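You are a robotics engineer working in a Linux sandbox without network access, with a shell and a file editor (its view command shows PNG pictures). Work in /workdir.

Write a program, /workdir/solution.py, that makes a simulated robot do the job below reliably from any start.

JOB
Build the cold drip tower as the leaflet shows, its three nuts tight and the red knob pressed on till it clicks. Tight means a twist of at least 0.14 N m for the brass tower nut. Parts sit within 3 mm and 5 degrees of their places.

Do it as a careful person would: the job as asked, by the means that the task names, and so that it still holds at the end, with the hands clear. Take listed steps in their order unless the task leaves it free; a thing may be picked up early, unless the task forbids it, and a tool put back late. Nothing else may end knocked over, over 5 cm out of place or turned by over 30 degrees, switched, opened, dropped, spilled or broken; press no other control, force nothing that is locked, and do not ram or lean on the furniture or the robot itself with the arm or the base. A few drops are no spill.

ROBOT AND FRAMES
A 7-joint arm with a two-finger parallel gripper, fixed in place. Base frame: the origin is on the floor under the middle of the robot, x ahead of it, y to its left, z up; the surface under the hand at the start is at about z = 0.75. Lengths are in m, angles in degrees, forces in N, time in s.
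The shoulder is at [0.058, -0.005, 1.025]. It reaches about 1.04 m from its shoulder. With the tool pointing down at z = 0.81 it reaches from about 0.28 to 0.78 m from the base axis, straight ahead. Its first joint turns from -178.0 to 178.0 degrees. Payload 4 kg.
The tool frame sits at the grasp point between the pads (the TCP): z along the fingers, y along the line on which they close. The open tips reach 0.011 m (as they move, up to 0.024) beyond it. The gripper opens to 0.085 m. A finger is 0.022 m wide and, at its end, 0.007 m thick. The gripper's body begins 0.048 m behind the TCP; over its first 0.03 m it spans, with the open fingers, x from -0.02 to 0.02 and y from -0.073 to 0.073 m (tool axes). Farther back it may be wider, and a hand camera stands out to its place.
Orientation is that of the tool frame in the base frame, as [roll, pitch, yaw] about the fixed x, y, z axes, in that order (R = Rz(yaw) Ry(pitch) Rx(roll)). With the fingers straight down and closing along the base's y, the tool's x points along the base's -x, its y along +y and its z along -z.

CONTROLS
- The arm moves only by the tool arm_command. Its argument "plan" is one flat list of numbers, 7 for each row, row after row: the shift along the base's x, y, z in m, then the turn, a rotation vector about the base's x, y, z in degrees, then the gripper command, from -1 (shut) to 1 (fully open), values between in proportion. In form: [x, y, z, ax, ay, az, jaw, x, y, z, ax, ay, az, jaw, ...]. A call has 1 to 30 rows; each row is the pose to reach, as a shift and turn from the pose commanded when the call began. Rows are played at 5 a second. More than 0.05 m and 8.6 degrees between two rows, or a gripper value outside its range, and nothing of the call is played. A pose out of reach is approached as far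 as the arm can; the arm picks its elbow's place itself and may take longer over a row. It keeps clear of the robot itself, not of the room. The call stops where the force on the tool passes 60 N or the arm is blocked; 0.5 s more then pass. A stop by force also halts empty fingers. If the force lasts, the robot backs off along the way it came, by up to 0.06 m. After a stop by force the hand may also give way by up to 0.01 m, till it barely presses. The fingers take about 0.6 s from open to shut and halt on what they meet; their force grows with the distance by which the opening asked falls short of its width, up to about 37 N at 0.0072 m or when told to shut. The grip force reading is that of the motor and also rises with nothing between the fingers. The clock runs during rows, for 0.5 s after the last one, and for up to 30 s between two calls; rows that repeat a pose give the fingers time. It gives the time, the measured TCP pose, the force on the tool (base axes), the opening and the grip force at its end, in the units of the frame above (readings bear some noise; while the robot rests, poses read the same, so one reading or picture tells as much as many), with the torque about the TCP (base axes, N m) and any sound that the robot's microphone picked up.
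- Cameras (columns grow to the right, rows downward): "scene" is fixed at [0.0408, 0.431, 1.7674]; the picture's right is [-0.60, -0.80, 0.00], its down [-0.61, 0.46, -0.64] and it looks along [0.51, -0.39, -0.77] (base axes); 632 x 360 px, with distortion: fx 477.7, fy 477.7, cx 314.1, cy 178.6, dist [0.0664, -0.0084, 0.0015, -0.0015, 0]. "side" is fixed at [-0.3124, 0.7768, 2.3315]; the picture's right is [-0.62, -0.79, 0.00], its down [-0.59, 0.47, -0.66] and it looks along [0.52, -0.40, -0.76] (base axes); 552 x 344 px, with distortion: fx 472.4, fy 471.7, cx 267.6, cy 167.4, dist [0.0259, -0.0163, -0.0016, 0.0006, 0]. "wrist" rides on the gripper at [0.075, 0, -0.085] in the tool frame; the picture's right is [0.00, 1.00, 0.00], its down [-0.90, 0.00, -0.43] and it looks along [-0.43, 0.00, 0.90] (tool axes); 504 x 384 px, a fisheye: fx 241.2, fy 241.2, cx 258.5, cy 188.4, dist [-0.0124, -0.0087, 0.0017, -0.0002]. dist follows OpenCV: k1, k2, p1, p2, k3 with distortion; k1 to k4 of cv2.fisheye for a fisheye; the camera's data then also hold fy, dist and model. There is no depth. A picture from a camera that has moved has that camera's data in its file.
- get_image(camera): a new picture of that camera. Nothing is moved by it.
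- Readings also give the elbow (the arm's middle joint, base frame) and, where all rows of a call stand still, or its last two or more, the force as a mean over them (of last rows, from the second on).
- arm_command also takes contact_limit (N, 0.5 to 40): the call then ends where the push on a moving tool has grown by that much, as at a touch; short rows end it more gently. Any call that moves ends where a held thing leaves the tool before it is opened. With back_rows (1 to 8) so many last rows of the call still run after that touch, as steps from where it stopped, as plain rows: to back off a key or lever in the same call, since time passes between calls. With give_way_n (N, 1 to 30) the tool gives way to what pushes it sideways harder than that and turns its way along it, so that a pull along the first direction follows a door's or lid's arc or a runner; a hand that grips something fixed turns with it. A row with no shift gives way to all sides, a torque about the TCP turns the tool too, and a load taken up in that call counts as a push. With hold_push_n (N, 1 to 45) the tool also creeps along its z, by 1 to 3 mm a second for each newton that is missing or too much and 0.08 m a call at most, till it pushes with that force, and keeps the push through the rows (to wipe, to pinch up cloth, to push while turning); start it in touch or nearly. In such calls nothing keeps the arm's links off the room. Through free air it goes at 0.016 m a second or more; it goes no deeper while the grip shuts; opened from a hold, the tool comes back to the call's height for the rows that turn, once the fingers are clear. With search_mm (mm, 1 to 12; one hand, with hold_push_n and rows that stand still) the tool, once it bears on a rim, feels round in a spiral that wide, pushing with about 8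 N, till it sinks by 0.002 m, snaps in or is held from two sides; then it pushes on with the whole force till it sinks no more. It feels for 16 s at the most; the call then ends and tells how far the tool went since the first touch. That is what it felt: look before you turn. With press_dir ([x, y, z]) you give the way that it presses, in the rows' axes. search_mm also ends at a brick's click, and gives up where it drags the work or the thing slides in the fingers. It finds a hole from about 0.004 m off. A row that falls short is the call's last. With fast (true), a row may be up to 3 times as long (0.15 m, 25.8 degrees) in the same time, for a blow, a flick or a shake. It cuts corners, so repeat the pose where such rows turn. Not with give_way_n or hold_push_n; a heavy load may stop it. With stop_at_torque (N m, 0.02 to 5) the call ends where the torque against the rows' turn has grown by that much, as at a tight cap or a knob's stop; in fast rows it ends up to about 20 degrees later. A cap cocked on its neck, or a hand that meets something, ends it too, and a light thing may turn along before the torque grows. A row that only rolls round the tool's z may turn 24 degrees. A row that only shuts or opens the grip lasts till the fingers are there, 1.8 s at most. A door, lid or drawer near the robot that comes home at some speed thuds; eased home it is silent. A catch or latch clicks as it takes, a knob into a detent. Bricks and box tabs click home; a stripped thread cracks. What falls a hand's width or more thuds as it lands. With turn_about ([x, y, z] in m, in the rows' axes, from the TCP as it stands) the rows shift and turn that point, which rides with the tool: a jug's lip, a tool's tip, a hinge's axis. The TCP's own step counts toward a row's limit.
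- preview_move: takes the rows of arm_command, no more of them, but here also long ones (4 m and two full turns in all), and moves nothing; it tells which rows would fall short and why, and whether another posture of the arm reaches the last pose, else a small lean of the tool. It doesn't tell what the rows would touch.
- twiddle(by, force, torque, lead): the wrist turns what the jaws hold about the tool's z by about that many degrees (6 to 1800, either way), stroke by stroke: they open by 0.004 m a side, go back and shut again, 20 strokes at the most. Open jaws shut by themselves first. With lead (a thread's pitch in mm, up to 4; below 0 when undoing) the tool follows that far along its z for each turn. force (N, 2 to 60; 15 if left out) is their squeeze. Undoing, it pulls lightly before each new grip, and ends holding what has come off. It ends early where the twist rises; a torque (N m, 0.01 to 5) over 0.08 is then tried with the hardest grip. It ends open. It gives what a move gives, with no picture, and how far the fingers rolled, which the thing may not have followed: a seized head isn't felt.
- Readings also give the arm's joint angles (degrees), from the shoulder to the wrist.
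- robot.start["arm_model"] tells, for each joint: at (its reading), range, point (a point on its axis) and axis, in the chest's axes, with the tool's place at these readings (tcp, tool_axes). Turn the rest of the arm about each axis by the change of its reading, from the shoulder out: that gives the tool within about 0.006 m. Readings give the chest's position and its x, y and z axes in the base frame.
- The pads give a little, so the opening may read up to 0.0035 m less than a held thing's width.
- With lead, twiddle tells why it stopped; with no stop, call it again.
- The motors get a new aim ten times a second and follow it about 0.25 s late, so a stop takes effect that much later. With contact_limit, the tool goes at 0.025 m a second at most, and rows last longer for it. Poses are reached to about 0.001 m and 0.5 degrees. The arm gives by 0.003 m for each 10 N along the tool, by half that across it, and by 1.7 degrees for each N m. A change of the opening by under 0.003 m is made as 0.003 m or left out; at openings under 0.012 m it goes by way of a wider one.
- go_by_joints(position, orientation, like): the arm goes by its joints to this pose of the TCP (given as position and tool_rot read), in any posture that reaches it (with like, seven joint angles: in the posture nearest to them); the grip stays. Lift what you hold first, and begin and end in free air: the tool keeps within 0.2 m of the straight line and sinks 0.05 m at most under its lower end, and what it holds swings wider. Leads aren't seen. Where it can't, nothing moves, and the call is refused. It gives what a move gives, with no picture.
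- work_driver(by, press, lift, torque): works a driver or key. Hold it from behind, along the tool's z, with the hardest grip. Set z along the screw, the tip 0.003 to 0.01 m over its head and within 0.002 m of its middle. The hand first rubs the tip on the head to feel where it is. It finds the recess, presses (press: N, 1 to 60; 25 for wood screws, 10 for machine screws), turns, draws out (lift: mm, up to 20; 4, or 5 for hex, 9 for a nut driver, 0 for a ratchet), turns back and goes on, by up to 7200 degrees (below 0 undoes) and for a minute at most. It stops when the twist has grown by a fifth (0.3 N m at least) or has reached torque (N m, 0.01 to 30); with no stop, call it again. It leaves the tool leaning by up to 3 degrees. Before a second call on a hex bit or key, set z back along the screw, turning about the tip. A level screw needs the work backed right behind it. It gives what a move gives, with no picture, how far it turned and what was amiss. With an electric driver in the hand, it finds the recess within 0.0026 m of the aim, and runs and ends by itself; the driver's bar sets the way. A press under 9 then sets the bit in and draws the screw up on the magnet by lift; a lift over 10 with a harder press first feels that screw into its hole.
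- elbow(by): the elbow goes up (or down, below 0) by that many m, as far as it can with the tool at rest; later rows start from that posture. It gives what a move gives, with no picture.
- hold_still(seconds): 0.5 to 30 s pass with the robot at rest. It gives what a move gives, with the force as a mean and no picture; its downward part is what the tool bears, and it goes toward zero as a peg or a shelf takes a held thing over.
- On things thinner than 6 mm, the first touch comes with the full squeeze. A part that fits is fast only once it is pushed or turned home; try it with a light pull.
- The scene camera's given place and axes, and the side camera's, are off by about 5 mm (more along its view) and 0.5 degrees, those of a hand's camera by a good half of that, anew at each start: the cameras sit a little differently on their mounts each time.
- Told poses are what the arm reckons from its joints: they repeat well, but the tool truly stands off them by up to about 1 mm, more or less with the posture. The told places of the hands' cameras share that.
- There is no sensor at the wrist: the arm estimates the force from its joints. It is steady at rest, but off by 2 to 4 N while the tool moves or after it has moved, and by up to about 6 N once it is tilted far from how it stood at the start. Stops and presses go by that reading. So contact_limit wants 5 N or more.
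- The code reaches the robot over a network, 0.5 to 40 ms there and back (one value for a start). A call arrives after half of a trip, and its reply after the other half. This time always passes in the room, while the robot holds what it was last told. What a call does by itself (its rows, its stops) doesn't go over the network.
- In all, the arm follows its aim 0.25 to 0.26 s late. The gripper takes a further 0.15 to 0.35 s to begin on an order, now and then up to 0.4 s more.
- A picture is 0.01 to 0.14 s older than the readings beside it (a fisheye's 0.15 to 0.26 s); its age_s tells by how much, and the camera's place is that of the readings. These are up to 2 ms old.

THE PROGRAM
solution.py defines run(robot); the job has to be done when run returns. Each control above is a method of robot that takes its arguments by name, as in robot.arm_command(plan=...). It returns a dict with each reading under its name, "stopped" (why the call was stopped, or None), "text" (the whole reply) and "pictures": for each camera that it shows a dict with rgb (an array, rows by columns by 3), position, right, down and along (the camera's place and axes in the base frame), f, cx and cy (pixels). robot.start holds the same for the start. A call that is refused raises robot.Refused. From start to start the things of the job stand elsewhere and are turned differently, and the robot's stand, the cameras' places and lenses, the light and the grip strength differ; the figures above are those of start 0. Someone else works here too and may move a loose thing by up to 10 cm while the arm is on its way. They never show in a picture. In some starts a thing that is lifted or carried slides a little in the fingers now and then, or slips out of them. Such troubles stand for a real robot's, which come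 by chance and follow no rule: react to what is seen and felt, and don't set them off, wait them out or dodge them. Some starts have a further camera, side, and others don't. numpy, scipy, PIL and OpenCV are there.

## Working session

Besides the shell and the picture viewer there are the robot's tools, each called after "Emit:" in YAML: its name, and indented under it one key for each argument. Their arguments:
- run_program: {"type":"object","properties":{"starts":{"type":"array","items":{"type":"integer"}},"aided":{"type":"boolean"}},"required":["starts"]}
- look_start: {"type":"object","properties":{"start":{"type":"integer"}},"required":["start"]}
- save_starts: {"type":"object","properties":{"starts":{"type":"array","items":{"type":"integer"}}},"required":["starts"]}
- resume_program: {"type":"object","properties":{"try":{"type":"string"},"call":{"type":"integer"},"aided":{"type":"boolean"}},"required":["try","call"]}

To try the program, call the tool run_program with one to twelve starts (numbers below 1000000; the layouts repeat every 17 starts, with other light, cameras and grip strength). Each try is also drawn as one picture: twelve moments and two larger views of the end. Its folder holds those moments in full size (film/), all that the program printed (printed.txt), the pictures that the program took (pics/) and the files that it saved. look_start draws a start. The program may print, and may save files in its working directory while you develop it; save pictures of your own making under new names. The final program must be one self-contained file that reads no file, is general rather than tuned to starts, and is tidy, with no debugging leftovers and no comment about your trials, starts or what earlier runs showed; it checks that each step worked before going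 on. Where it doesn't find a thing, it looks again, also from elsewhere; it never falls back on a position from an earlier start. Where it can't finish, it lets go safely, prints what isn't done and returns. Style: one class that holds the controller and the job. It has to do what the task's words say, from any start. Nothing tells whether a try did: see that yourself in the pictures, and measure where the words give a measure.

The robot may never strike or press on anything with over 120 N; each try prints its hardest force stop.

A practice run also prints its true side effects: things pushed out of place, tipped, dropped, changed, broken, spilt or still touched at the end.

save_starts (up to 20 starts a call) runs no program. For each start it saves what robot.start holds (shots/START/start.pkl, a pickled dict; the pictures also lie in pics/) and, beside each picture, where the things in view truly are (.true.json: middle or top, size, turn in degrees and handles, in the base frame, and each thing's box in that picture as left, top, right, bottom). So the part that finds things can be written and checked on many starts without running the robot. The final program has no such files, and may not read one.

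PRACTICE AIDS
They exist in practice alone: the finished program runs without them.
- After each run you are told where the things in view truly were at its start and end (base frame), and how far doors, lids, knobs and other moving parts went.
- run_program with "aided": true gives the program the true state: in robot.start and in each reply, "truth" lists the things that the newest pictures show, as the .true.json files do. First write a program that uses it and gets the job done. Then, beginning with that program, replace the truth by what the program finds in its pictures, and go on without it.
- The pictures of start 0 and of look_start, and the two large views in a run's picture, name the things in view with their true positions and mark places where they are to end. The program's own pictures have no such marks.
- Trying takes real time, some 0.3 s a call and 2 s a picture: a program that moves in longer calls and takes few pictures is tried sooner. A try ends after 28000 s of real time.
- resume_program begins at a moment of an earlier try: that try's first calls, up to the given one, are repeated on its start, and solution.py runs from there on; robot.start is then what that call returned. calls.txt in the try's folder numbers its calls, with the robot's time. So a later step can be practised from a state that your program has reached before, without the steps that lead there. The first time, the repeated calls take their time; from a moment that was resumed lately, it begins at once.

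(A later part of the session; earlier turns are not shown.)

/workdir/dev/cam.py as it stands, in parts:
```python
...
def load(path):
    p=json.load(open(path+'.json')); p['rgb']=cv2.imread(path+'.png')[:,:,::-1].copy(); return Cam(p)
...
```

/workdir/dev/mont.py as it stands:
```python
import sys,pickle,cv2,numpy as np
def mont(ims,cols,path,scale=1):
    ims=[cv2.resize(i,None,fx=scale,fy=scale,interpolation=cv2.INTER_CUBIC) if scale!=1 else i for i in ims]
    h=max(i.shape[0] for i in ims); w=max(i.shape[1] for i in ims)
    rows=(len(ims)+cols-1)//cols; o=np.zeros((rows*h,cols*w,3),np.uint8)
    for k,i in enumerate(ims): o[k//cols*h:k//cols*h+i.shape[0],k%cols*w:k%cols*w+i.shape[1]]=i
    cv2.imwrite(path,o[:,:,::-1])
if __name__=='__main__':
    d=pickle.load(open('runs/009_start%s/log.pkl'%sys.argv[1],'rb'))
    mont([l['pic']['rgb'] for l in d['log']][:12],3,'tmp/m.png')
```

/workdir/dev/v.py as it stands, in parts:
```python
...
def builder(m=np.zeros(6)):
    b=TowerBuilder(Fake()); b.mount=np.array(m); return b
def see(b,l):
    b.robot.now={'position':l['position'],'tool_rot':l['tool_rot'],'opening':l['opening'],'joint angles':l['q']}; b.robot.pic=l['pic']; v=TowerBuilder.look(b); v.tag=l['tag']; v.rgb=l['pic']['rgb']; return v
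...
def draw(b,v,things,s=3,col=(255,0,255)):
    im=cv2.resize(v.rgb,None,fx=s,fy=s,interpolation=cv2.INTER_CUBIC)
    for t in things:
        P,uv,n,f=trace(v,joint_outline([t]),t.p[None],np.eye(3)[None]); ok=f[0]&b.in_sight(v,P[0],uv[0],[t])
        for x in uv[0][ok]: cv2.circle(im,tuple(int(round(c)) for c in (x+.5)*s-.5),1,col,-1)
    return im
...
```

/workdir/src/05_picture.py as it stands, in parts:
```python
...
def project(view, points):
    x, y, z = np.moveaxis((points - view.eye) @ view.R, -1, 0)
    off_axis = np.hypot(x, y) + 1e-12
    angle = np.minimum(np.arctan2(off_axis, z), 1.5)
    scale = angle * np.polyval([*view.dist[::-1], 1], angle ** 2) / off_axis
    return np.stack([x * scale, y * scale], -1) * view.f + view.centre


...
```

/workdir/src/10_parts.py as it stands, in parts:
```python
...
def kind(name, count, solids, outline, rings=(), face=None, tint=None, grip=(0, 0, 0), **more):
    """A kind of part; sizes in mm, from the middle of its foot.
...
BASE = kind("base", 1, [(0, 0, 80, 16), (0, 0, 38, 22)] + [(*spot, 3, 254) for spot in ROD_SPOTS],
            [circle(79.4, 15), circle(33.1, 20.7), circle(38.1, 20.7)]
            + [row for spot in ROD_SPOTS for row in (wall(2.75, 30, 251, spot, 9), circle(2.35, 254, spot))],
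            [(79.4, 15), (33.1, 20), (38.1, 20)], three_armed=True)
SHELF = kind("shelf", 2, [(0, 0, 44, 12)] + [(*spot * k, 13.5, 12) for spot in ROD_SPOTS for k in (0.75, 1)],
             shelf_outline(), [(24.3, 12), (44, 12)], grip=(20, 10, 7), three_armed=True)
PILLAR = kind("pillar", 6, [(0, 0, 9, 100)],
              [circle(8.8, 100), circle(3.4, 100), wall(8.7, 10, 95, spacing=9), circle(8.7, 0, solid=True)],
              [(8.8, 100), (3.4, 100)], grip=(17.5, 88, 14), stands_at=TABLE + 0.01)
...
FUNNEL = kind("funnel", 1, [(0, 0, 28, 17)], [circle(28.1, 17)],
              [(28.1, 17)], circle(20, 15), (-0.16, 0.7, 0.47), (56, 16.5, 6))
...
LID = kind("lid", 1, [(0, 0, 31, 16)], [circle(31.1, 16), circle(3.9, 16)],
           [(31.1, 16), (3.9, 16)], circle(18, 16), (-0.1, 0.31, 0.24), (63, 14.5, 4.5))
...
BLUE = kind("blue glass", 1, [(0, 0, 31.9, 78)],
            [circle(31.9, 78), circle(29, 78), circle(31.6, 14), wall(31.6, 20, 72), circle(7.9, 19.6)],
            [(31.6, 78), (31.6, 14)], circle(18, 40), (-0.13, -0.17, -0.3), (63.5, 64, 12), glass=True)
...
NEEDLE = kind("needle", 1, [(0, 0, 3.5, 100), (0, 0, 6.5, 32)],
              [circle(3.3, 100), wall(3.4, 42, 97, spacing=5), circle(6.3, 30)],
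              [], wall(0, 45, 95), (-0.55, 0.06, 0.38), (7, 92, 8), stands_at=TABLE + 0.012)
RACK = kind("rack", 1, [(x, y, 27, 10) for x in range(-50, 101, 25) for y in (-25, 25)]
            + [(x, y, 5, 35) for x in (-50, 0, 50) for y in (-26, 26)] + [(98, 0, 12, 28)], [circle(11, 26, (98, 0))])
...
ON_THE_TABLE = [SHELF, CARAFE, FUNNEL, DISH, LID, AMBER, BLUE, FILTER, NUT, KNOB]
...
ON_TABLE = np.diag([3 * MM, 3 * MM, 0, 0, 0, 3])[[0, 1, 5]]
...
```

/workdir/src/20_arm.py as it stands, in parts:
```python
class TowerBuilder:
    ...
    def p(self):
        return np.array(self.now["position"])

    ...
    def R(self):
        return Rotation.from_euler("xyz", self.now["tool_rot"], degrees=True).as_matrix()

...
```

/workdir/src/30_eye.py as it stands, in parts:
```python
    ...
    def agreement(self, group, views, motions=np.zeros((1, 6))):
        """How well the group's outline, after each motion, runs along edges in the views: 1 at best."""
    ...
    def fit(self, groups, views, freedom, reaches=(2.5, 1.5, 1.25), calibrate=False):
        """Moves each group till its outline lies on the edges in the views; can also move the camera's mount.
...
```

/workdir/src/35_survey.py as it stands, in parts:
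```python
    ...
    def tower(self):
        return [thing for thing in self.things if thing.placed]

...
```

View /workdir/runs/022_start8/film.png

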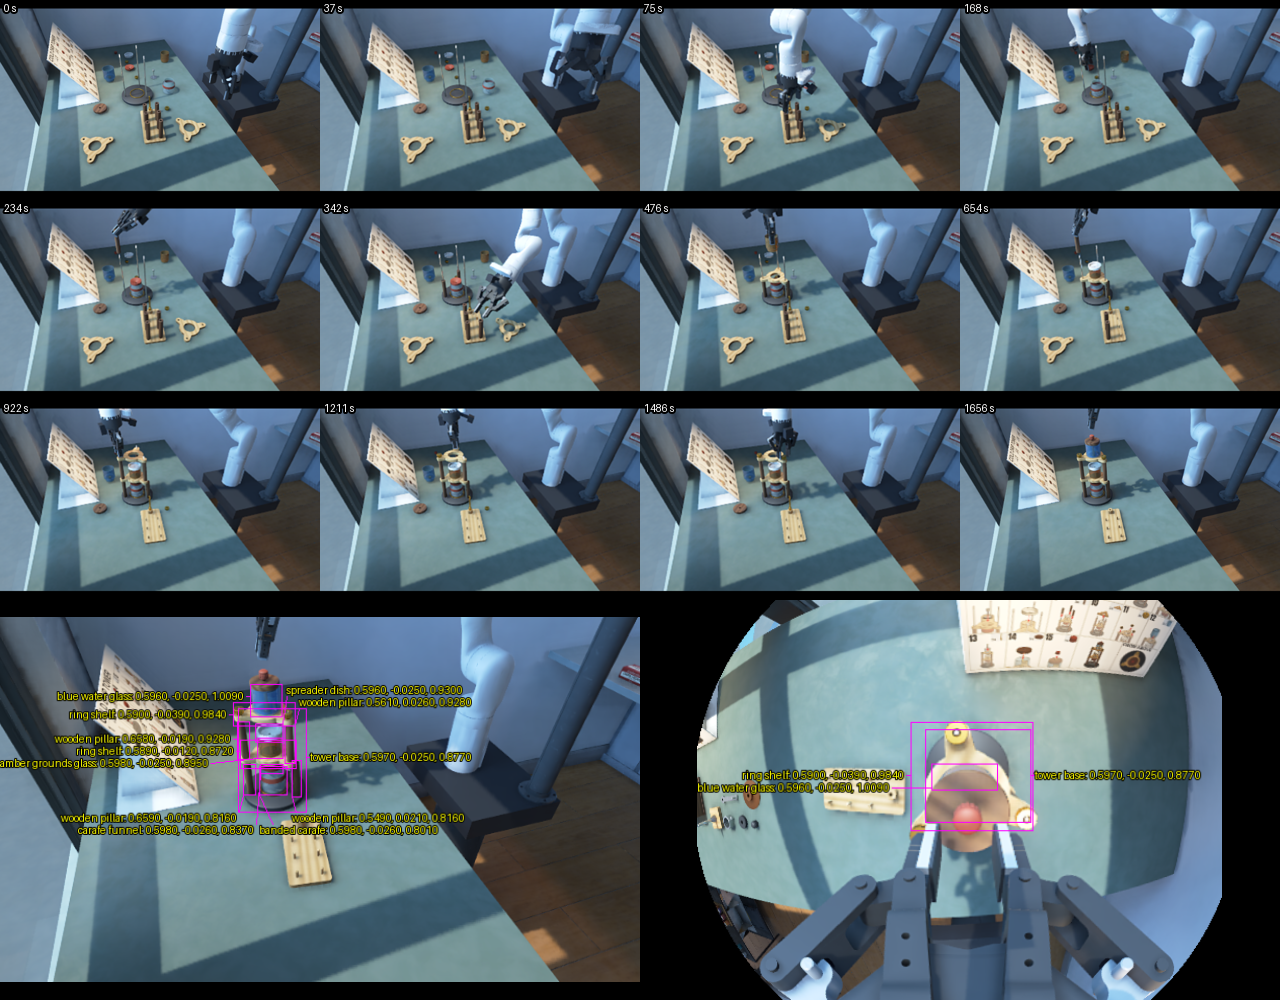

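```bash
cd /workdir && grep END runs/022_start*/dev.txt; cat >> dev/v.py <<'EOF'
KN={k.name:k for k in [BASE,PILLAR,NEEDLE,RACK,*ON_THE_TABLE]}
def P(r):
    out={}; f=open('/workdir/runs/%s/log.pks'%r,'rb')
    try:
        while True: l=pickle.load(f); out[l['n']]=l
    except Exception: return out
def at(l,mount=None,state=None):
    """builder + view as they were at this logged look"""
    b=builder(l['mount'] if mount is None else mount); b.things=[Record(kind=KN[n],p=p.copy(),R=R.copy(),placed=pl) for n,p,R,pl,h in (state or l)['things']]
    for t,x in zip(b.things,(state or l)['things']):
        if x[4]: b.held=t; b.grip=Record(p=l['grip'][0],R=l['grip'][1],cost=0)
        if t.kind is BASE: b.base=t
        if t.kind is RACK: b.rack=t
    return b,see(b,l)
EOF
cd dev && cat > t11.py <<'EOF'
from v import *
G=P('022_start8'); ims=[]
for n in (28,33,37):
    b,v=at(G[n],state=G[28]); b.held=None; im=draw(b,v,b.tower(),2); m=cv2.resize(v.mask,None,fx=2,fy=2,interpolation=0); im[(cv2.Laplacian(m,cv2.CV_16S)!=0)]=(0,255,0); ims.append(im[:,200:850])
mont(ims,3,'/workdir/tmp/m.png')
EOF
python3 t11.py; sed -i 's/not l.startswith((.joints allow., .strokes.))/not l.startswith(("joints allow", "strokes", "mean force"))/; s/print(.%4.0f. % s.now\[.clock.\], \*a, file=s.out, flush=True)/print("%4.0f" % s.now["clock"], *[str(x).replace("the force on the tool changed by as much as was asked; the commanded pose now lies on the row\x27s line, as far along as the tool got", "TOUCH") for x in a], file=s.out, flush=True)/' devtail.py; grep -v "> mean force: [^|]*$" ../runs/022_start8/dev.txt | sed 's/the force on the tool changed.*tool got/TOUCH/' | sed -n '108,300p' | cut -c1-170
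```

```text
runs/022_start1/dev.txt:1172 END real 1305
runs/022_start8/dev.txt:1656 END real 2882
 632    #69 confirm base 10 agree 0.69 moved [-0.1 -0.2] 0.0 TRUE-EST [-0.8  0.8  0. ] tilt 0 yaw -0.2
 632       part dish agree 0.54 moved [-0.3 -0.4] off base [-0.2  0.4] TRUE-EST [-1.7  0.4 -0.2] tilt 0
 632 PICK pillar [600.8 169.1] lean 25 gap 12.0 [ 17.  27.  -1. 103.   4.  24.  -7.] real 576 call 426
 640    #70 confirm pillar 1 agree 0.82 moved [-0.1 -0.1] -0.0 TRUE-EST [0.3 0.1 0. ] tilt 0
 644    #71 confirm pillar 1 agree 0.82 moved [-0.2 -0.7] -0.0 TRUE-EST [0.5 0.8 0. ] tilt 0
 655    #72 confirm base 10 agree 0.72 moved [-0.3  0.5] -0.3 TRUE-EST [-0.6  0.3  0. ] tilt 0 yaw 0.1
 655       part base agree 0.67 moved [0.1 0.5] off base [0. 0.] TRUE-EST [-1.   0.3  0. ] tilt 0 yaw 0.3
 655       in hand agree 0.37>0.62 moved [ 9.7 -0.1 -0.3] turn(tool) [0.1 5.8 0. ] w16.5 TRUE-EST [-4.6  0.3  0.7] tilt 0
 660       > stopped in row 6: TOUCH foot [ 658.6  -20.6 1003.6] F [-1.7 -1.   1. ] w16.5
 682       > mean force: [-1.35, 0.18, 5.31] | the tool went since the first touch: [0.0014, -0.0008, -0.0799] foot [662.1 -20.4 924.1] F [-1.3 -0.1  0.4] w16.8
 686       > stopped in row 6: TOUCH foot [661.9 -19.9 876. ] F [-1.  -0.3  1.8] w16.8
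 686    sink True off [ 2.1  1.4 -2. ] F [-1.  -0.3  1.8]
 690    #73 confirm base 11 agree 0.55 moved [0.6 0.1] -0.2 TRUE-EST [-1.6  0.1  0. ] tilt 0 yaw 0.5
 690       part pillar agree 0.36 moved [ 0.9 -0.2] off base [64.3  5. ] TRUE-EST [-4.8  0.1  0. ] tilt 0
 690 PICK pillar [607.5 218.7] lean 25 gap 12.0 [22. 30. -1. 99.  3. 26. -5.] real 741 call 460
 699    #74 confirm pillar 1 agree 0.79 moved [-0.2 -0.7] -0.0 TRUE-EST [-0.3  0.1  0. ] tilt 0
 704    #75 confirm pillar 1 agree 0.81 moved [-0.1 -0.5] -0.0 TRUE-EST [-0.1  0.5  0. ] tilt 0
 715    #76 confirm base 11 agree 0.56 moved [-1.2 -0.1] 0.7 TRUE-EST [-0.3  0.2  0. ] tilt 0 yaw -0.2
 715       part base agree 0.45 moved [-1.2 -0.3] off base [0. 0.] TRUE-EST [-0.3  0.4  0. ] tilt 0 yaw -0.2
 715       in hand agree 0.60>0.63 moved [ 0.8 -0.3  0.5] turn(tool) [-0.   0.4 -0. ] w16.8 TRUE-EST [-0.3  0.7 -0.2] tilt 0
 722       > stopped in row 4: TOUCH foot [570.5 -80.6 990.5] F [-1.5 -0.2  1.3] w16.8
 732       > mean force: [-1.49, 0.38, 2.33] | the tool went since the first touch: [-0.0011, -0.0019, -0.0801] foot [570.7 -81.5 910.4] F [-1.   0.3 -0.1] w16.5
 736       > stopped in row 7: TOUCH foot [570.7 -81.1 878.1] F [0.5 1.3 0.8] w16.5
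 736    sink True off [0.3 0.1 0.1] F [0.5 1.3 0.8]
 740    #77 confirm base 12 agree 0.54 moved [-0.8 -0.5] 0.3 TRUE-EST [0.4 1.  0. ] tilt 0 yaw -0.5
 740       part pillar agree 0.59 moved [-0.6 -0.7] off base [-26.5 -55.9] TRUE-EST [-0.1  0.8  0. ] tilt 0
 740 PICK pillar [614.3 268.4] lean 25 gap 12.0 [26. 33. -0. 94.  1. 29. -2.] real 856 call 495
 748    #78 confirm pillar 1 agree 0.80 moved [-0.7 -1.4] -0.0 TRUE-EST [0.4 0.  0. ] tilt 0
 752    #79 confirm pillar 1 agree 0.81 moved [ 0.1 -0.2] -0.0 TRUE-EST [0.3 0.2 0. ] tilt 0
 763    #80 confirm base 12 agree 0.61 moved [0.4 0.2] -1.0 TRUE-EST [-0.   0.8  0. ] tilt 0 yaw 0.5
 763       part base agree 0.54 moved [0.5 0.2] off base [0. 0.] TRUE-EST [-0.   0.7  0. ] tilt 0 yaw 0.1
 763       in hand agree 0.56>0.59 moved [ 0.2 -0.3 -0.2] turn(tool) [-0.1  0.1 -0. ] w17.7 TRUE-EST [0.2 0.8 0.1] tilt 0
 769       > stopped in row 5: TOUCH foot [563.2  25.2 989.2] F [-0.4  0.  -0.3] w17.7
 785       > stopped in row 6: TOUCH foot [561.8  25.2 877.4] F [-0.9  0.5  1.2] w17.1
 785    sink True off [-0.7 -0.6 -0.6] F [-0.9  0.5  1.2]
 789    #81 confirm base 13 agree 0.63 moved [-0.3 -0.1] 0.2 TRUE-EST [0.2 0.8 0. ] tilt 0 yaw -0.1
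 789       part pillar agree 0.63 moved [-0.7 -0. ] off base [-35.7  51. ] TRUE-EST [-0.1 -0.1  0. ] tilt 0
 789 PICK shelf [825.4 238.5] lean 15 gap 12.0 [18. 71.  0. 26. -5. 69. 20.] real 951 call 530
 798    #82 confirm shelf 1 agree 0.91 moved [ 0.3 -0.7] 0.1 TRUE-EST [-0.1  0.7  0. ] tilt 0 yaw -0.0
 803    #83 confirm shelf 1 agree 0.91 moved [ 0.1 -0. ] 0.0 TRUE-EST [-0.2  0.7  0. ] tilt 0 yaw -0.0
 816    #84 confirm base 13 agree 0.54 moved [1.6 0.1] 1.1 TRUE-EST [-1.4  0.8  0. ] tilt 0 yaw -1.2
 816       part base agree 0.64 moved [1.4 0. ] off base [0. 0.] TRUE-EST [-1.2  0.8  0. ] tilt 0 yaw -1.2
 816       in hand agree 0.58>0.83 moved [ 0.8 -0.5 -0.7] turn(tool) [-0.  -0.6 -1.2] w21.6 TRUE-EST [ 0.6  0.5 -0.2] tilt 0 yaw -0.2
 821       > stopped in row 6: TOUCH foot [ 598.4  -25.6 1004. ] F [0.3 0.1 0.4] w21.6
 827       > mean force: [-1.28, 0.29, 5.92] | the tool went since the first touch: [-0.0039, -0.0009, -0.0199] | stopped in row 5: it sank and bears again, or is held fr
 829       > stopped in row 6: TOUCH foot [597.4 -26.8 977.5] F [-1.   0.6  1.4] w21.6
 829    sink True off [-0.8 -1.  -0.5] F [-1.   0.6  1.4]
 833    #85 confirm base 14 agree 0.56 moved [-1.3  0.3] -0.4 TRUE-EST [0.1 0.5 0. ] tilt 0 yaw -0.8
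 833       part shelf agree 0.66 moved [-1.3  0.3] off base [-0.8 -0.9] TRUE-EST [-0.3  1.4  0. ] tilt 0 yaw 0.3
 833 PICK nut [ 590.5 -370.8] lean 0 gap 12.0 [-35.  58.  -0.  54.   0.  68.   0.] real 1046 call 564
 841    #86 confirm nut 1 agree 0.80 moved [-0.4  0.1] -0.0 
 845    #87 confirm nut 1 agree 0.75 moved [-0.5  0.2] -0.0 
 857    #88 confirm base 14 agree 0.65 moved [-0.9  0.2] 0.1 TRUE-EST [1.  0.4 0. ] tilt 0 yaw -0.9
 857       part base agree 0.78 moved [-1.1  0.1] off base [0. 0.] TRUE-EST [1.2 0.4 0. ] tilt 0 yaw -1.0
 857       in hand agree 0.48>0.58 moved [ 0.5 -0.1 -0.2] turn(tool) [-0.   3.3 -0. ] w21.9 
 862       > stopped in row 6: TOUCH foot [657.8 -20.4 996.1] F [-0.2 -1.6  2. ] w21.9
 862    sink True off [ 0.2 -0.3  0.6] F [-0.2 -1.6  2. ]
 922       > mean force: [-0.89, -0.85, 1.34] | fingers rolled: 890.0 foot [657.1 -20.3 995.2] F [-1.  -0.7  1.4] w33.6
 992       > mean force: [-0.84, -0.82, 1.36] | fingers rolled: 900.0 foot [658.  -20.  994.3] F [-0.8 -0.7  1.5] w31.5
1040       > mean force: [-0.94, -0.83, 1.63] | fingers rolled: 336.0 foot [657.8 -20.7 993.5] F [-0.9 -0.9  1.7] w31.5
1043    #89 confirm base 15 agree 0.61 moved [0.9 1.3] 0.4 TRUE-EST [ 0.3 -0.9  0. ] tilt 0 yaw -0.3
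1043       part nut agree 0.67 moved [0.8 1.6] off base [61.9  5. ] 
1043 PICK nut [ 567.5 -179.6] lean 0 gap 12.0 [-20.  44.  -0.  85.   0.  51.  -0.] real 1675 call 598
1052    #90 confirm nut 1 agree 0.71 moved [-0.5 -0.5] -0.0 
1056    #91 confirm nut 1 agree 0.63 moved [-0.2  0.3] -0.0 
1067    #92 confirm base 15 agree 0.63 moved [ 1.5 -0.4] 0.1 TRUE-EST [-1.2 -0.5  0. ] tilt 0 yaw -0.5
1067       part base agree 0.37 moved [ 1.9 -0.7] off base [0. 0.] TRUE-EST [-1.6 -0.1  0. ] tilt 0 yaw -0.5
1067       in hand agree 0.49>0.57 moved [-0.9  0.1 -2. ] turn(tool) [0. 4. 0.] w20.4 
1072       > stopped in row 5: TOUCH foot [ 573.2  -81.6 1001.3] F [-1.5 -0.6  0.9] w20.4
1078       > mean force: [-1.25, -0.91, 7.62] | the tool went since the first touch: [-0.0047, 0.0008, -0.008] | stopped in row 5: it sank and bears again, or is held fro
1078    sink True off [-4.3  0.3 -2.2] F [-0.6 -0.7  1.6]
1140       > mean force: [-0.75, -0.29, 2.17] | fingers rolled: 910.0 foot [570.8 -81.5 991.3] F [-0.8 -0.3  2.4] w31.5
1211       > mean force: [-1.31, -0.58, 1.04] | fingers rolled: 900.0 foot [570.6 -81.3 990.6] F [-1.1 -0.5  1.1] w31.5
1257       > mean force: [-1.03, -0.76, 0.61] | fingers rolled: 335.0 foot [570.5 -80.8 991.5] F [-1.  -1.   0.6] w31.5
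1260    #93 confirm base 16 agree 0.54 moved [-1.2  0.6] 0.1 TRUE-EST [-0.4 -0.8  0. ] tilt 0 yaw -0.6
1260       part nut agree 0.50 moved [-1.   0.5] off base [-27.8 -56.1] 
1260 PICK nut [482.5 119.4] lean 0 gap 12.0 [ 16.  34.  -0. 106.   0.  40.   9.] real 2141 call 634
1274    #94 confirm nut 1 agree 0.76 moved [ 0.5 -0.6] -0.0 
1278    #95 confirm nut 1 agree 0.67 moved [-0.5 -0.3] -0.0 
1289    #96 confirm base 16 agree 0.68 moved [ 1.1 -1.5] -0.1 TRUE-EST [-1.5  0.7  0. ] tilt 0 yaw -0.5
1289       part base agree 0.52 moved [ 1.  -1.4] off base [0. 0.] TRUE-EST [-1.4  0.6  0. ] tilt 0 yaw -0.5
1289       in hand agree 0.59>0.60 moved [-1.5 -0.1 -1.9] turn(tool) [-0.  -0.1  0. ] w21.9 
1294       > stopped in row 4: TOUCH foot [ 562.8   25.  1003.3] F [-1.3 -0.2  3.5] w21.9
1299       > mean force: [-1.36, -0.75, 8.68] | the tool went since the first touch: [-0.0026, 0.0009, -0.008] | stopped in row 5: it sank and bears again, or is held fro
1299    sink True off [-2.2  1.  -0.4] F [-1.  -1.1  2.4]
1362       > mean force: [-1.32, -0.34, 1.84] | fingers rolled: 920.0 foot [562.5  25.7 993. ] F [-1.4 -0.4  1.9] w32.7
1433       > mean force: [0.02, -0.86, 0.79] | fingers rolled: 900.0 foot [562.7  25.5 990.9] F [-0.1 -0.9  0.7] w32.7
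1486       > mean force: [0.55, 0.51, 0.79] | fingers rolled: 411.0 foot [561.2  26.  989.4] F [0.5 0.4 0.8] w32.7
1490    #97 confirm base 17 agree 0.67 moved [-1.8  0.4] 0.0 TRUE-EST [0.4 0.2 0. ] tilt 0 yaw -0.6
1490       part nut agree 0.50 moved [-1.6 -0. ] off base [-37.   51.2] 
1490 PICK blue glass [ 715.6 -212.4] lean 10 gap 12.0 [-18.  53.  -0.  55.   0.  62.  -2.] real 2622 call 671
1500    #98 confirm blue glass 1 agree 0.73 moved [-0.5 -0.1] -0.0 TRUE-EST [-0.1  0.5  0. ] tilt 0
1504    #99 confirm blue glass 1 agree 0.60 moved [-0.1  0.1] -0.0 TRUE-EST [0.  0.4 0. ] tilt 0
1516    #100 confirm base 17 agree 0.75 moved [1.1 0.3] 0.2 TRUE-EST [-0.7 -0.1  0. ] tilt 0 yaw -0.8
1516       part shelf agree 0.75 moved [0.9 0.7] off base [-1.1 -0.3] TRUE-EST [-0.   0.2  0. ] tilt 0 yaw 0.4
1516       in hand agree 0.57>0.66 moved [-0.9 -0.7  0.1] turn(tool) [-0.2 -1.   0. ] w63.6 TRUE-EST [ 0.2  0.5 -1.1] tilt 0
1520       > stopped in row 7: TOUCH foot [596.7 -24.3 990.1] F [-0.5 -0.8  1.9] w63.6
1533       > mean force: [0.23, 1.12, 7.69] | the tool went since the first touch: [-0.0008, 0.0015, -0.0194] | stopped in row 5: it sank and bears again, or is held from
1533    sink True off [-1.1  0.3 -5.6] F [-1.3 -0.2  1.6]
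1537    #101 confirm base 18 agree 0.59 moved [0.  0.1] -0.2 TRUE-EST [-0.7 -0.2  0. ] tilt 0 yaw -0.6
1537       part blue glass agree 0.58 moved [0. 0.] off base [-2.2 -0. ] TRUE-EST [-0.5  0.9 -6. ] tilt 0
1537 PICK needle [568.6 124.9] lean 0 gap 12.0 [14. 35.  0. 81. -0. 65.  1.] real 2704 call 703
1545    #102 confirm needle 1 agree 0.62 moved [-0.9 -0.9] -0.0 TRUE-EST [0.3 0.  0. ] tilt 0
1549    #103 confirm needle 1 agree 0.58 moved [ 0.5 -0.1] -0.0 TRUE-EST [-0.2  0.1  0. ] tilt 0
1562    #104 confirm base 18 agree 0.62 moved [ 0.2 -0.4] -0.5 TRUE-EST [-1.   0.3  0. ] tilt 0 yaw -0.1
1562       part blue glass agree 0.54 moved [-0.1 -0.2] off base [-2.5  0.2] TRUE-EST [-0.4  1.  -6. ] tilt 0
1562       in hand agree 0.43>0.53 moved [-2.5  0.   0.4] turn(tool) [-0.1 -1.5  0. ] w6.9 TRUE-EST [-0.2  0.5 -0.5] tilt 0
1569    sink True off [ 0.6 -0.1 -5. ] F [-0.4 -0.2  2.3]
1573    #105 confirm base 19 agree 0.58 moved [0.9 0. ] 0.2 TRUE-EST [-1.9  0.2  0. ] tilt 0 yaw -0.3
1573       part needle agree 0.58 moved [1.4 0.1] off base [-1.4  0.2] TRUE-EST [-0.4  0.1 -6. ] tilt 0
1573 PICK lid [789.3  25.9] lean 10 gap 12.0 [ 2. 63. -0. 45.  0. 63. -2.] real 2740 call 734
1580    #106 confirm lid 1 agree 0.78 moved [-0.2 -0.6] -0.0 
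1585    #107 confirm lid 1 agree 0.71 moved [ 0.1 -0.2] -0.0 
1597    #108 confirm base 19 agree 0.58 moved [-0.2 -0.2] -0.1 TRUE-EST [-1.6  0.4  0. ] tilt 0 yaw -0.2
1597       part blue glass agree 0.58 moved [0.5 0.1] off base [-1.8  0.5] TRUE-EST [ 0.2 -0.1 -6. ] tilt 0
1597       in hand agree 0.58>0.66 moved [ 1.8 -0.4  1.8] turn(tool) [-0.1 -4.8  0. ] w63.9 
1606    sink True off [ 0.5  0.2 -4.3] F [0.7 0.  4.4]
1610    #109 confirm base 20 agree 0.72 moved [-0.7  0. ] 0.0 TRUE-EST [-0.9  0.4  0. ] tilt 0 yaw -0.2
1610       part lid agree 0.71 moved [-0.3 -0.1] off base [-0.9  0.6] 
1610 PICK knob [ 640.4 -513.7] lean 15 gap 12.0 [-42.  66.  -0.  37.  -1.  62.   2.] real 2784 call 767
1620    #110 confirm knob 1 agree 0.65 moved [-0.3  0.9] -0.0 
1624    #111 confirm knob 1 agree 0.56 moved [-1.  -1.1] -0.0 
1638    #112 confirm base 20 agree 0.74 moved [-0.3  0. ] 0.2 TRUE-EST [-0.6  0.3  0. ] tilt 0 yaw -0.4
1638       part needle agree 0.00 moved [-0.3  0. ] off base [-1.4  0.2] TRUE-EST [-0.1  0.2 -6. ] tilt 0
1638       in hand agree 0.45>0.48 moved [ 0.2 -0.2  0.6] turn(tool) [0.  1.8 0. ] w19.2 
1643    sink True off [ 0.2  0.8 -5.7] F [-0.9  0.5  0.8]
1648       > mean force: [-3.02, 0.44, 26.68] | heard: snap foot [ 598.2  -24.6 1059.6] F [-2.9 -0.1 30.2] w19.2
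1655    #113 confirm base 21 agree 0.71 moved [ 0.5 -0.4] -0.1 TRUE-EST [-1.1  0.7  0. ] tilt 0 yaw -0.4
1655       part knob agree 0.66 moved [-0.1 -0.5] off base [0.6 0.2] 
1656 END real 2882
```

View /workdir/tmp/m.png

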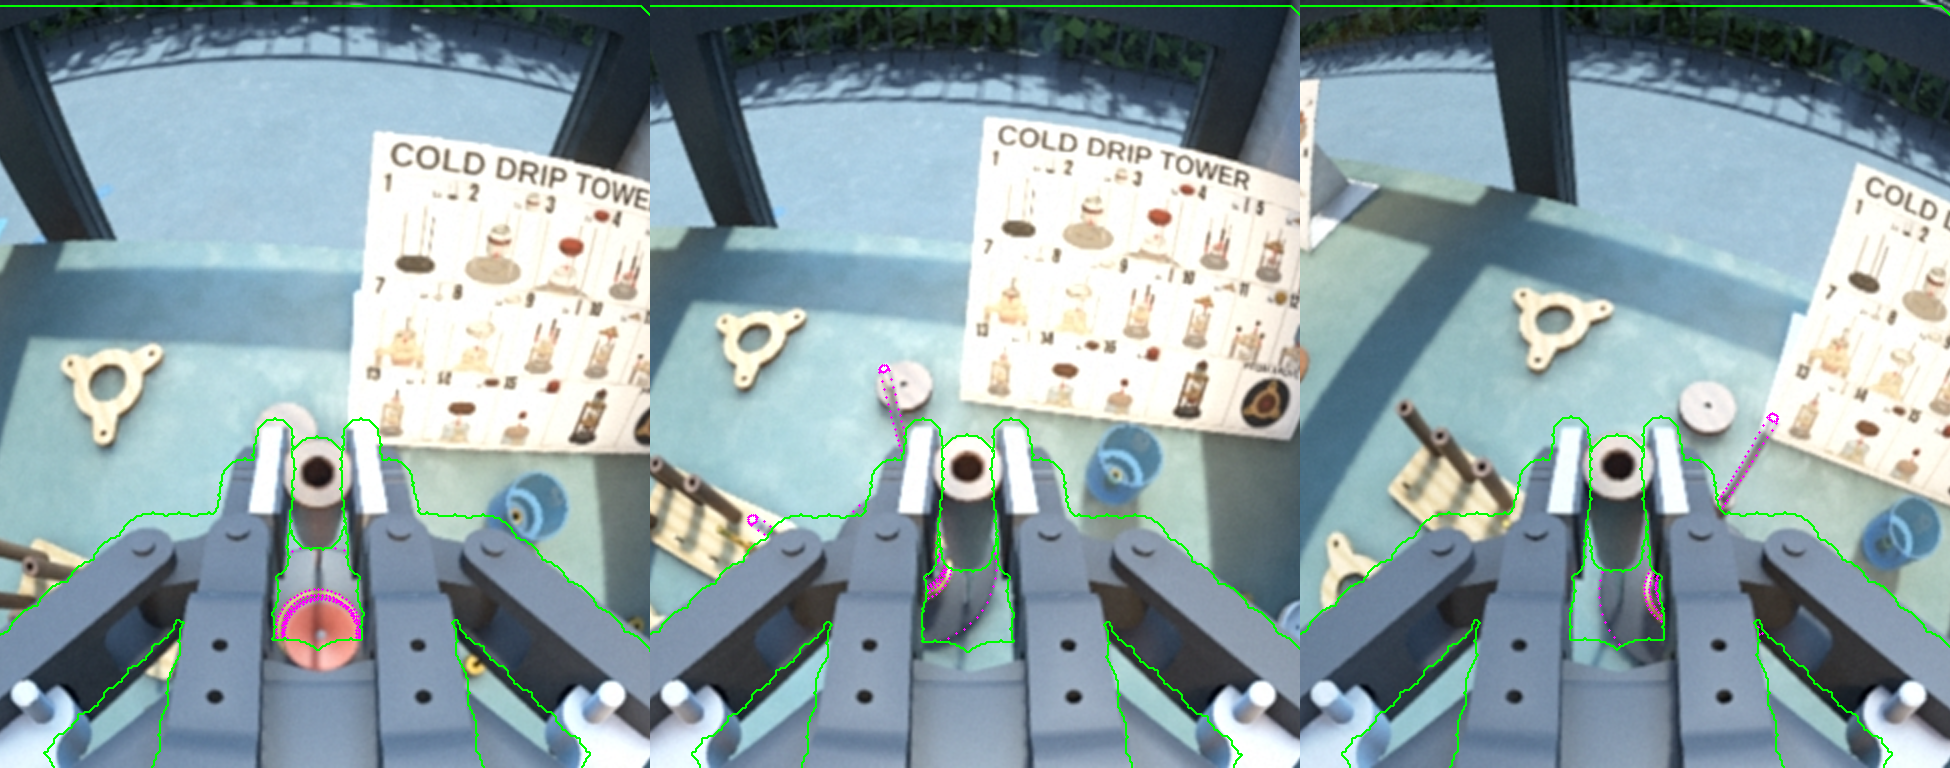

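```bash
cd /workdir/dev && cat > t11.py <<'EOF'
from v import *
G=P('022_start8'); ims=[]
for n in (28,37):
    b,v=at(G[n],state=G[28]); b.held=None
    for t in b.things:
        if t.kind in (FUNNEL,SHELF,BLUE,LID):
            p=t.p; b.fit([[t]],[v],ON_TABLE,(3,2,1.5)); print(n,t.kind.name,(t.p-p)[:2]*1e3,b.agreement([t],[v]),project(v,t.p)); t.p=p
    ims.append(cv2.resize(v.rgb[250:350,210:310],None,fx=6,fy=6,interpolation=cv2.INTER_CUBIC)); ims.append(draw(b,v,b.tower(),6)[1500:2100,1260:1860]); print(G[n]['pic'].get('age_s'),G[n]['q'])
mont(ims[:2],2,'/workdir/tmp/m.png')
EOF
python3 t11.py;  grep -v "> mean force: [^|]*$" ../runs/022_start1/dev.txt | sed 's/the force on the tool changed.*tool got/TOUCH/' | grep -v "confirm [a-z ]* 1 agree 0.[5-9]" | cut -c1-170 | head -120
```

```text
28 shelf [-0.07  0.5 ] [0.89] [155.04 192.88]
28 shelf [0.27 0.05] [0.19] [116.83 357.35]
28 funnel [1.49 0.02] [0.61] [260.33 315.25]
28 lid [-0.06  0.48] [0.73] [242.76 217.72]
28 blue glass [-0.85 -0.32] [0.69] [353.55 259.95]
0.216 [-16.7, 9.8, -10.7, 106.7, -32.8, 15.0, 40.5]
37 shelf [1.11 0.07] [0.86] [227.26 162.28]
37 shelf [ 0.54 -0.35] [0.84] [129.52 297.87]
37 funnel [0. 0.] [0.] [298.35 289.64]
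37 lid [ 1.06 -0.15] [0.83] [302.41 205.77]
37 blue glass [-0.01 -0.72] [0.59] [389.06 272.8 ]
0.196 [-68.5, 3.9, -50.4, 120.7, 103.7, -35.0, -77.3]
   0 SURVEY from #1
  19       by joints True [ 66.   5.  51.   2.  21.  -4. -23.]
  60       by joints True [-28.  -4. -44.  -2.  26.  -5. -24.]
  76       by joints True [ 34. -13.  57.   1. -37. -10.  32.]
  77    mount [ 1.2  1.1  4.3  0.9  4.1 -2.9] base 0.572 pill 0.66 pill 0.65 pill 0.63 pill 0.63 pill 0.60 pill 0.58 need 0.45 shel 0.86 shel 0.84 cara 0.61 funn 0.88 dis
  77 PICK carafe [ 590.2 -328.7] lean -5 gap 12.0 [-32.  55.   0.  51.   0.  78.   2.] real 72 call 58
 115       part base agree 0.77 moved [ 0.  -0.1] off base [0. 0.] TRUE-EST [0.1 0.6 0. ] tilt 0 yaw -0.6
 115       in hand agree 0.54>0.53 moved [ 0.   0.5 -0.2] turn(tool) [ 0.1 -0.1  0. ] w64.0 TRUE-EST [0.4 1.  0.4] tilt 0
 130       > stopped in row 6: TOUCH foot [ 412.2 -452.4  766.3] F [-1.4  0.9  0.7] w64.0
 130    sink True off [ 0.3 -0.8  0.3] F [-1.4  0.9  0.7]
 136    #21 confirm base 2 agree 0.67 moved [-0.3  0.4] -0.6 TRUE-EST [0.4 0.2 0. ] tilt 0 yaw -0.0
 136       part carafe agree 0.62 moved [-0.4  0.1] off base [ 0.1 -1.1] TRUE-EST [1.2 1.3 0. ] tilt 0
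 136 PICK funnel [ 102.6 -537.9] lean -5 gap 12.0 [-86.  47.  -0.  78.   0.  60.   1.] real 126 call 92
 163    #24 confirm base 2 agree 0.70 moved [-0.2 -0.1] 0.2 TRUE-EST [0.5 0.3 0. ] tilt 0 yaw -0.3
 163       part carafe agree 0.68 moved [-0.2  0.2] off base [ 0.1 -0.9] TRUE-EST [1.5 1.1 0. ] tilt 0
 163       in hand agree 0.64>0.73 moved [ 0.3 -0.1 -0.3] turn(tool) [ 0.  -7.2  0. ] w55.6 TRUE-EST [-1.1  0.1  0.9] tilt 1
 170       > stopped in row 27: TOUCH foot [ 412.2 -453.1  891.6] F [0.5 2.4 1. ] w55.6
 180       > mean force: [0.61, 1.29, 4.65] | the tool went since the first touch: [0.0055, 0.0026, -0.0576] | stopped in row 5: it sank and bears again, or is held from 
 181       > stopped in row 4: TOUCH foot [ 417.1 -450.5  834.1] F [ 0.9 -0.2  0.1] w55.6
 189       > mean force: [0.42, 0.93, 7.48] | the tool went since the first touch: [-0.0046, 0.0004, -0.0054] | stopped in row 5: it sank and bears again, or is held from
 189    sink True off [-0.4  1.6 -0.7] F [0.1 0.4 0.9]
 194    #25 confirm base 3 agree 0.72 moved [-0.3 -0.6] -0.1 TRUE-EST [0.9 0.9 0. ] tilt 0 yaw -0.1
 194       part funnel agree 0.82 moved [-1. -1.] off base [-1.   0.3] TRUE-EST [-0.2  0.6 -0.5] tilt 0
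 194 PICK pillar [ 508.3 -149.3] lean 52 gap 12.0 [  13.   33.   -1.  120. -104.  -55.   34.] real 179 call 125
 226       by joints True [-25. -10. -72.  -1.  63.  -9. -27.]
 232    #28 confirm base 3 agree 0.72 moved [-2.6  1.6] 1.2 TRUE-EST [ 3.4 -0.8  0. ] tilt 0 yaw -1.3
 232       part base agree 0.71 moved [-3.   1.6] off base [0. 0.] TRUE-EST [ 3.9 -0.7  0. ] tilt 0 yaw -1.6
 232       in hand agree 0.68>0.73 moved [ 0.7 -0.8 -5.8] turn(tool) [ 0.1 -0.2  0. ] w17.5 TRUE-EST [-0.2  1.2  6.2] tilt 0
 237       > stopped in row 3: TOUCH foot [ 451.9 -494.   998.1] F [-0.5  3.8 -3. ] w17.5
 247       > mean force: [-1.16, 4.12, -1.55] | the tool went since the first touch: [0.0017, -0.0027, -0.0805] foot [ 455.2 -497.3  917.7] F [-1.2  4.3 -4.6] w17.5
 255    sink True off [ 3.6 -2.9 -5.3] F [-1.4  3.5 -2.5]
 260    #29 confirm base 4 agree 0.56 moved [ 0.3 -0.2] 0.2 TRUE-EST [ 3.6 -0.5  0. ] tilt 0 yaw -1.8
 260       part pillar agree 0.28 moved [0.1 0.5] off base [ 47.  -46.4] TRUE-EST [-0.4  0.9  0. ] tilt 0
 260 PICK pillar [ 463.3 -170.9] lean 58 gap 12.0 [ 15.  34.  -0. 130. -95. -58.  19.] real 226 call 162
 286    #32 confirm base 4 agree 0.44 moved [ 3.5 -0.4] -1.8 TRUE-EST [ 0.1 -0.1  0. ] tilt 0 yaw -0.1
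 286       part base agree 0.52 moved [ 3.7 -0.5] off base [0. 0.] TRUE-EST [-0.1 -0.   0. ] tilt 0 yaw -0.0
 286       in hand agree 0.70>0.71 moved [ 0.2 -0.6 -4.1] turn(tool) [ 0.  -0.5  0. ] w17.5 TRUE-EST [0.2 0.9 4.8] tilt 0
 293       > stopped in row 5: TOUCH foot [ 352.1 -465.8  984.9] F [-0.4  4.3 -1.6] w17.5
 303       > mean force: [-1.27, 4.49, -0.44] | the tool went since the first touch: [0.0007, -0.0012, -0.0799] foot [ 351.3 -465.2  905. ] F [-1.2  3.  -2. ] w17.5
 311    sink True off [-0.5  0.5 -5. ] F [-0.4  5.2  1. ]
 316    #33 confirm base 5 agree 0.48 moved [-0.8 -0.1] 0.3 TRUE-EST [0.7 0.1 0. ] tilt 0 yaw -0.3
 316       part pillar agree 0.32 moved [ 0.  -0.3] off base [-60.2 -13.7] TRUE-EST [ 0.9 -0.2  0. ] tilt 0
 316 PICK pillar [ 418.2 -192.6] lean 58 gap 12.0 [ 13.  32.   0. 139. -89. -57.  11.] real 268 call 197
 341    #36 confirm base 5 agree 0.48 moved [-4.3  5.4] 1.8 TRUE-EST [ 5.  -5.3  0. ] tilt 0 yaw -2.1
 341       part base agree 0.44 moved [-4.3  5.3] off base [0. 0.] TRUE-EST [ 5.  -5.2  0. ] tilt 0 yaw -2.1
 341       in hand agree 0.68>0.74 moved [-0.5  0.2 -2.2] turn(tool) [-0.1 -0.3  0. ] w17.5 TRUE-EST [0.3 0.5 2.8] tilt 0
 345       > stops so far: 1, the hardest at 80 N | stopped in row 2: the force on the tool passed its limit at 80 N (the readings are from after the stop); the commanded
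 346       > stops so far: 2, the hardest at 81 N | stopped in row 1: the force on the tool passed its limit at 81 N (the readings are from after the stop); the commanded
 352       > stops so far: 2, the hardest at 81 N | stopped in row 29: TOUCH foot [ 328.2 -452.7  784.5] F [-1.   5.1 -1.8] w16.7
 356       > mean force: [-0.83, 6.37, 3.93] | the tool went since the first touch: [-0.0019, 0.0038, -0.0068] | stops so far: 2, the hardest at 81 N | stopped in row 5: 
 356       > stops so far: 2, the hardest at 81 N foot [ 329.3 -454.7  776.4] F [-3.2  6.9  5.3] w16.7
 358       > stops so far: 2, the hardest at 81 N | stopped in row 4: TOUCH foot [ 328.7 -453.8  775.6] F [-0.9  4.9 -1.9] w16.7
 358    sink False off [-94.3 -67.9   9.6] F [-0.9  4.9 -1.9]
 363       > stops so far: 2, the hardest at 81 N foot [ 328.6 -454.3 1014.6] F [-2.4  4.1 -1.5] w16.7
 364       > mean force: [-2.48, 3.92, -1.54] | stops so far: 2, the hardest at 81 N foot [ 328.6 -454.4 1014.3] F [-2.4  3.9 -1.6] w16.7
 364    #37 confirm base 5 agree 0.20 moved [ 0.7 -3.8] -3.7 TRUE-EST [ 0.3 -8.4  0. ] tilt 0 yaw 2.6
 364       part base agree 0.29 moved [ 0.6 -3.5] off base [0. 0.] TRUE-EST [ 0.4 -8.7  0. ] tilt 0 yaw 2.6
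 364       in hand agree 0.37>0.64 moved [-5.7  8.4 -6.2] turn(tool) [-0.1 -6.   0. ] w16.7 TRUE-EST [ 0.6  1.4 10.2] tilt 12
 366       > stops so far: 2, the hardest at 81 N foot [ 427.3 -390.4 1013. ] F [-0.1  5.  -4. ] w16.7
 366       > stops so far: 2, the hardest at 81 N foot [ 427.6 -390.1 1014.7] F [-2.7  5.  -2.8] w16.7
 367       > stops so far: 2, the hardest at 81 N foot [ 427.  -391.7 1013.6] F [-1.7  4.5 -2.9] w16.7
 368       > stops so far: 2, the hardest at 81 N foot [ 427.5 -391.7 1010.4] F [-1.7  4.4 -2.9] w16.7
 370       > stops so far: 2, the hardest at 81 N foot [ 427.5 -391.3  998. ] F [-1.4  4.1 -2.4] w16.7
 371       > stops so far: 2, the hardest at 81 N | stopped in row 3: TOUCH foot [ 427.6 -391.7  994.1] F [-1.4  3.5 -3.5] w16.5
 378       > mean force: [-1.59, 4.95, 0.02] | the tool went since the first touch: [-0.0013, 0.0023, -0.0596] | stops so far: 2, the hardest at 81 N | stopped in row 5: 
 379       > stops so far: 2, the hardest at 81 N | stopped in row 2: TOUCH foot [ 427.6 -392.5  921.3] F [-2.5  5.4 -3.2] w16.5
 388       > mean force: [-2.88, 3.66, -2.64] | the tool went since the first touch: [-0.0022, 0.001, -0.08] | stops so far: 2, the hardest at 81 N foot [ 423.4 -390.4  8
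 391       > stops so far: 2, the hardest at 81 N foot [ 423.3 -390.9  772. ] F [-2.5  3.3 -3.2] w16.5
 393       > stops so far: 2, the hardest at 81 N foot [ 423.1 -391.   760.2] F [-2.   3.4 -3.2] w16.5
 393    sink True off [-4.2 -0.5 -5.8] F [-2.   3.4 -3.2]
 394       > mean force: [-2.01, 3.45, -3.04] | stops so far: 2, the hardest at 81 N tcp [ 419.3 -379.5  862.8] F [-2.   3.4 -3. ] w26.5
 397       > stops so far: 2, the hardest at 81 N tcp [ 419.4 -378.9 1043.2] F [-2.4  4.  -1.9] w26.5
 398       > mean force: [-2.59, 4.02, -2.04] | stops so far: 2, the hardest at 81 N tcp [ 419.5 -378.9 1043.1] F [-2.6  3.9 -1.9] w26.5
 398    #38 confirm base 6 agree 0.34 moved [-0.2 -0.7] -0.2 TRUE-EST [ 0.6 -8.   0. ] tilt 0 yaw 2.8
 398       part pillar agree 0.12 moved [ 0.2 -0.8] off base [15.9 58.2] TRUE-EST [-2.3  5.8  0. ] tilt 0
 398 PICK shelf [661.  -95.9] lean 0 gap 12.0 [-7. 49. -0. 74.  0. 57. 50.] real 360 call 245
 400       > mean force: [-2.6, 4.01, -2.06] | stops so far: 2, the hardest at 81 N tcp [ 419.5 -378.9 1043.1] F [-2.6  4.  -2.1] w36.5
 403       > stops so far: 2, the hardest at 81 N tcp [ 617.3 -226.8  998.9] F [-1.   2.8 -1.3] w36.5
 406       > stops so far: 2, the hardest at 81 N tcp [638.3 -71.6 820.3] F [1. 0. 0.] w36.5
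 406       > stops so far: 2, the hardest at 81 N tcp [637.2 -70.5 820.1] F [ 1.5 -0.2  0.8] w36.5
 407       > stops so far: 2, the hardest at 81 N tcp [637.7 -71.6 820. ] F [1.3 0.2 0.9] w36.5
 408       > stops so far: 2, the hardest at 81 N tcp [637.5 -70.9 819.2] F [1.4 1.1 0.9] w36.5
 409       > mean force: [1.33, 1.07, 0.94] | stops so far: 2, the hardest at 81 N tcp [637.4 -70.9 819.1] F [1.2 1.  1. ] w36.5
 410       > stops so far: 2, the hardest at 81 N tcp [638.8 -71.6 820.5] F [2.  1.2 1.4] w36.5
 412       > stops so far: 2, the hardest at 81 N tcp [638.  -71.9 778.2] F [1.5 0.3 0.7] w36.5
 413       > mean force: [1.55, 0.38, 0.92] | stops so far: 2, the hardest at 81 N tcp [637.9 -71.7 778.3] F [1.6 0.4 1. ] w36.5
 414       > stops so far: 2, the hardest at 81 N tcp [638.6 -70.9 778.4] F [1.9 0.4 1. ] w36.5
 415       > stops so far: 2, the hardest at 81 N tcp [638.4 -72.1 777. ] F [1.7 0.6 1. ] w36.5
 415       > stops so far: 2, the hardest at 81 N tcp [638.7 -71.3 778.1] F [1.8 0.4 0.7] w36.5
 417       > mean force: [1.73, 0.0, 0.96] | stops so far: 2, the hardest at 81 N tcp [637.5 -70.8 778.2] F [ 1.6 -0.2  1.1] w21.9
 418       > stops so far: 2, the hardest at 81 N foot [660.7 -95.3 792.3] F [1.  1.3 0.4] w21.9
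 421       > stops so far: 2, the hardest at 81 N foot [ 609.7 -238.8 1065.3] F [1.4 0.8 0.1] w21.9
 425       > stops so far: 2, the hardest at 81 N foot [ 407.6 -449.8 1014.1] F [ 1.9 -0.4  0.3] w21.9
 426       > stops so far: 2, the hardest at 81 N foot [ 407.7 -450.  1014.9] F [ 2.  -0.6  0.4] w21.9
 426       > stops so far: 2, the hardest at 81 N foot [ 408.  -449.6 1013.6] F [ 1.3 -0.3  0.1] w21.9
 427       > stops so far: 2, the hardest at 81 N foot [ 406.6 -450.8 1014.3] F [ 1.6 -0.7 -0.6] w21.9
 428       > mean force: [1.44, -0.66, -0.58] | stops so far: 2, the hardest at 81 N foot [ 406.7 -450.8 1014.3] F [ 1.4 -0.6 -0.6] w21.9
 428    #41 confirm base 6 agree 0.40 moved [ 0.2 -5.2] 0.0 TRUE-EST [ 0.4 -2.8  0. ] tilt 0 yaw 2.7
 428       part base agree 0.45 moved [ 0.3 -5.4] off base [0. 0.] TRUE-EST [ 0.3 -2.6  0. ] tilt 0 yaw 2.8
 428       in hand agree 0.79>0.82 moved [ 0.2 -0.  -0.2] turn(tool) [-0.1  0.   0.2] w21.9 TRUE-EST [ 1.   0.2 -0.1] tilt 0 yaw -0.2
 429       > stops so far: 2, the hardest at 81 N foot [ 407.9 -455.1 1014.6] F [ 1.6 -0.9 -0.3] w21.9
 430       > stops so far: 2, the hardest at 81 N foot [ 407.7 -455.2 1013.5] F [ 1.9 -1.7 -0.5] w21.9
 431       > stops so far: 2, the hardest at 81 N foot [ 407.5 -455.6 1013.9] F [ 2.1 -1.6 -0.7] w21.9
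 432       > stops so far: 2, the hardest at 81 N foot [ 407.8 -455.5 1010.3] F [ 2.2 -1.5 -0.2] w21.9
 434       > stops so far: 2, the hardest at 81 N | stopped in row 7: TOUCH foot [ 407.5 -455.2 1003.8] F [ 1.2 -0.4  0.1] w21.9
 438       > mean force: [2.17, -1.41, 6.42] | the tool went since the first touch: [0.0019, -0.0015, -0.0069] | stops so far: 2, the hardest at 81 N | stopped in row 5: 
 439       > stops so far: 2, the hardest at 81 N | stopped in row 3: TOUCH foot [ 408.7 -456.7  997.3] F [ 1.3 -1.5  0.5] w21.9
 450       > mean force: [1.02, -0.14, 6.54] | the tool went since the first touch: [-0.0024, -0.0016, -0.0251] | stops so far: 2, the hardest at 81 N | stopped in row 5:
 455       > stops so far: 2, the hardest at 81 N foot [ 407.  -458.7  872. ] F [ 1.7 -0.9  1.6] w21.9
 456       > stops so far: 2, the hardest at 81 N | stopped in row 7: TOUCH foot [ 407.3 -459.3  865.8] F [2.2 0.2 0.3] w21.9
 456    sink True off [-0.4 -3.9 -0.2] F [2.2 0.2 0.3]
 458       > mean force: [2.2, 0.49, 0.51] | stops so far: 2, the hardest at 81 N tcp [ 441.1 -462.9  893.7] F [2.2 0.4 0.5] w28.9
 460       > stops so far: 2, the hardest at 81 N tcp [ 441.4 -462.9 1043.4] F [-0.1  0.6  0.8] w28.9
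 461       > mean force: [-0.37, 0.56, 1.12] | stops so far: 2, the hardest at 81 N tcp [ 441.3 -462.8 1043.7] F [-0.4  0.5  1. ] w28.9
 461    #42 confirm base 7 agree 0.56 moved [ 1.1 -1.6] 1.8 TRUE-EST [-0.9 -2.   0. ] tilt 0 yaw 0.0
 461       part shelf agree 0.84 moved [ 1.5 -1.3] off base [-0.1 -3.6] TRUE-EST [-0.3  0.8  0. ] tilt 0 yaw -0.2
 461 PICK amber glass [ 196.6 -344.8] lean 0 gap 12.0 [-69.  24.  -0. 116.   0.  40.  -1.] real 437 call 283
 464       > mean force: [-0.38, 0.57, 1.11] | stops so far: 2, the hardest at 81 N tcp [ 441.3 -462.8 1043.7] F [-0.4  0.5  1.2] w70.7
 467       > stops so far: 2, the hardest at 81 N tcp [ 196.1 -344.3  860.2] F [1.7 0.1 2.1] w70.7
 470       > stops so far: 2, the hardest at 81 N tcp [ 196.7 -344.5  860.5] F [ 1.3 -0.1  1.2] w70.7
```

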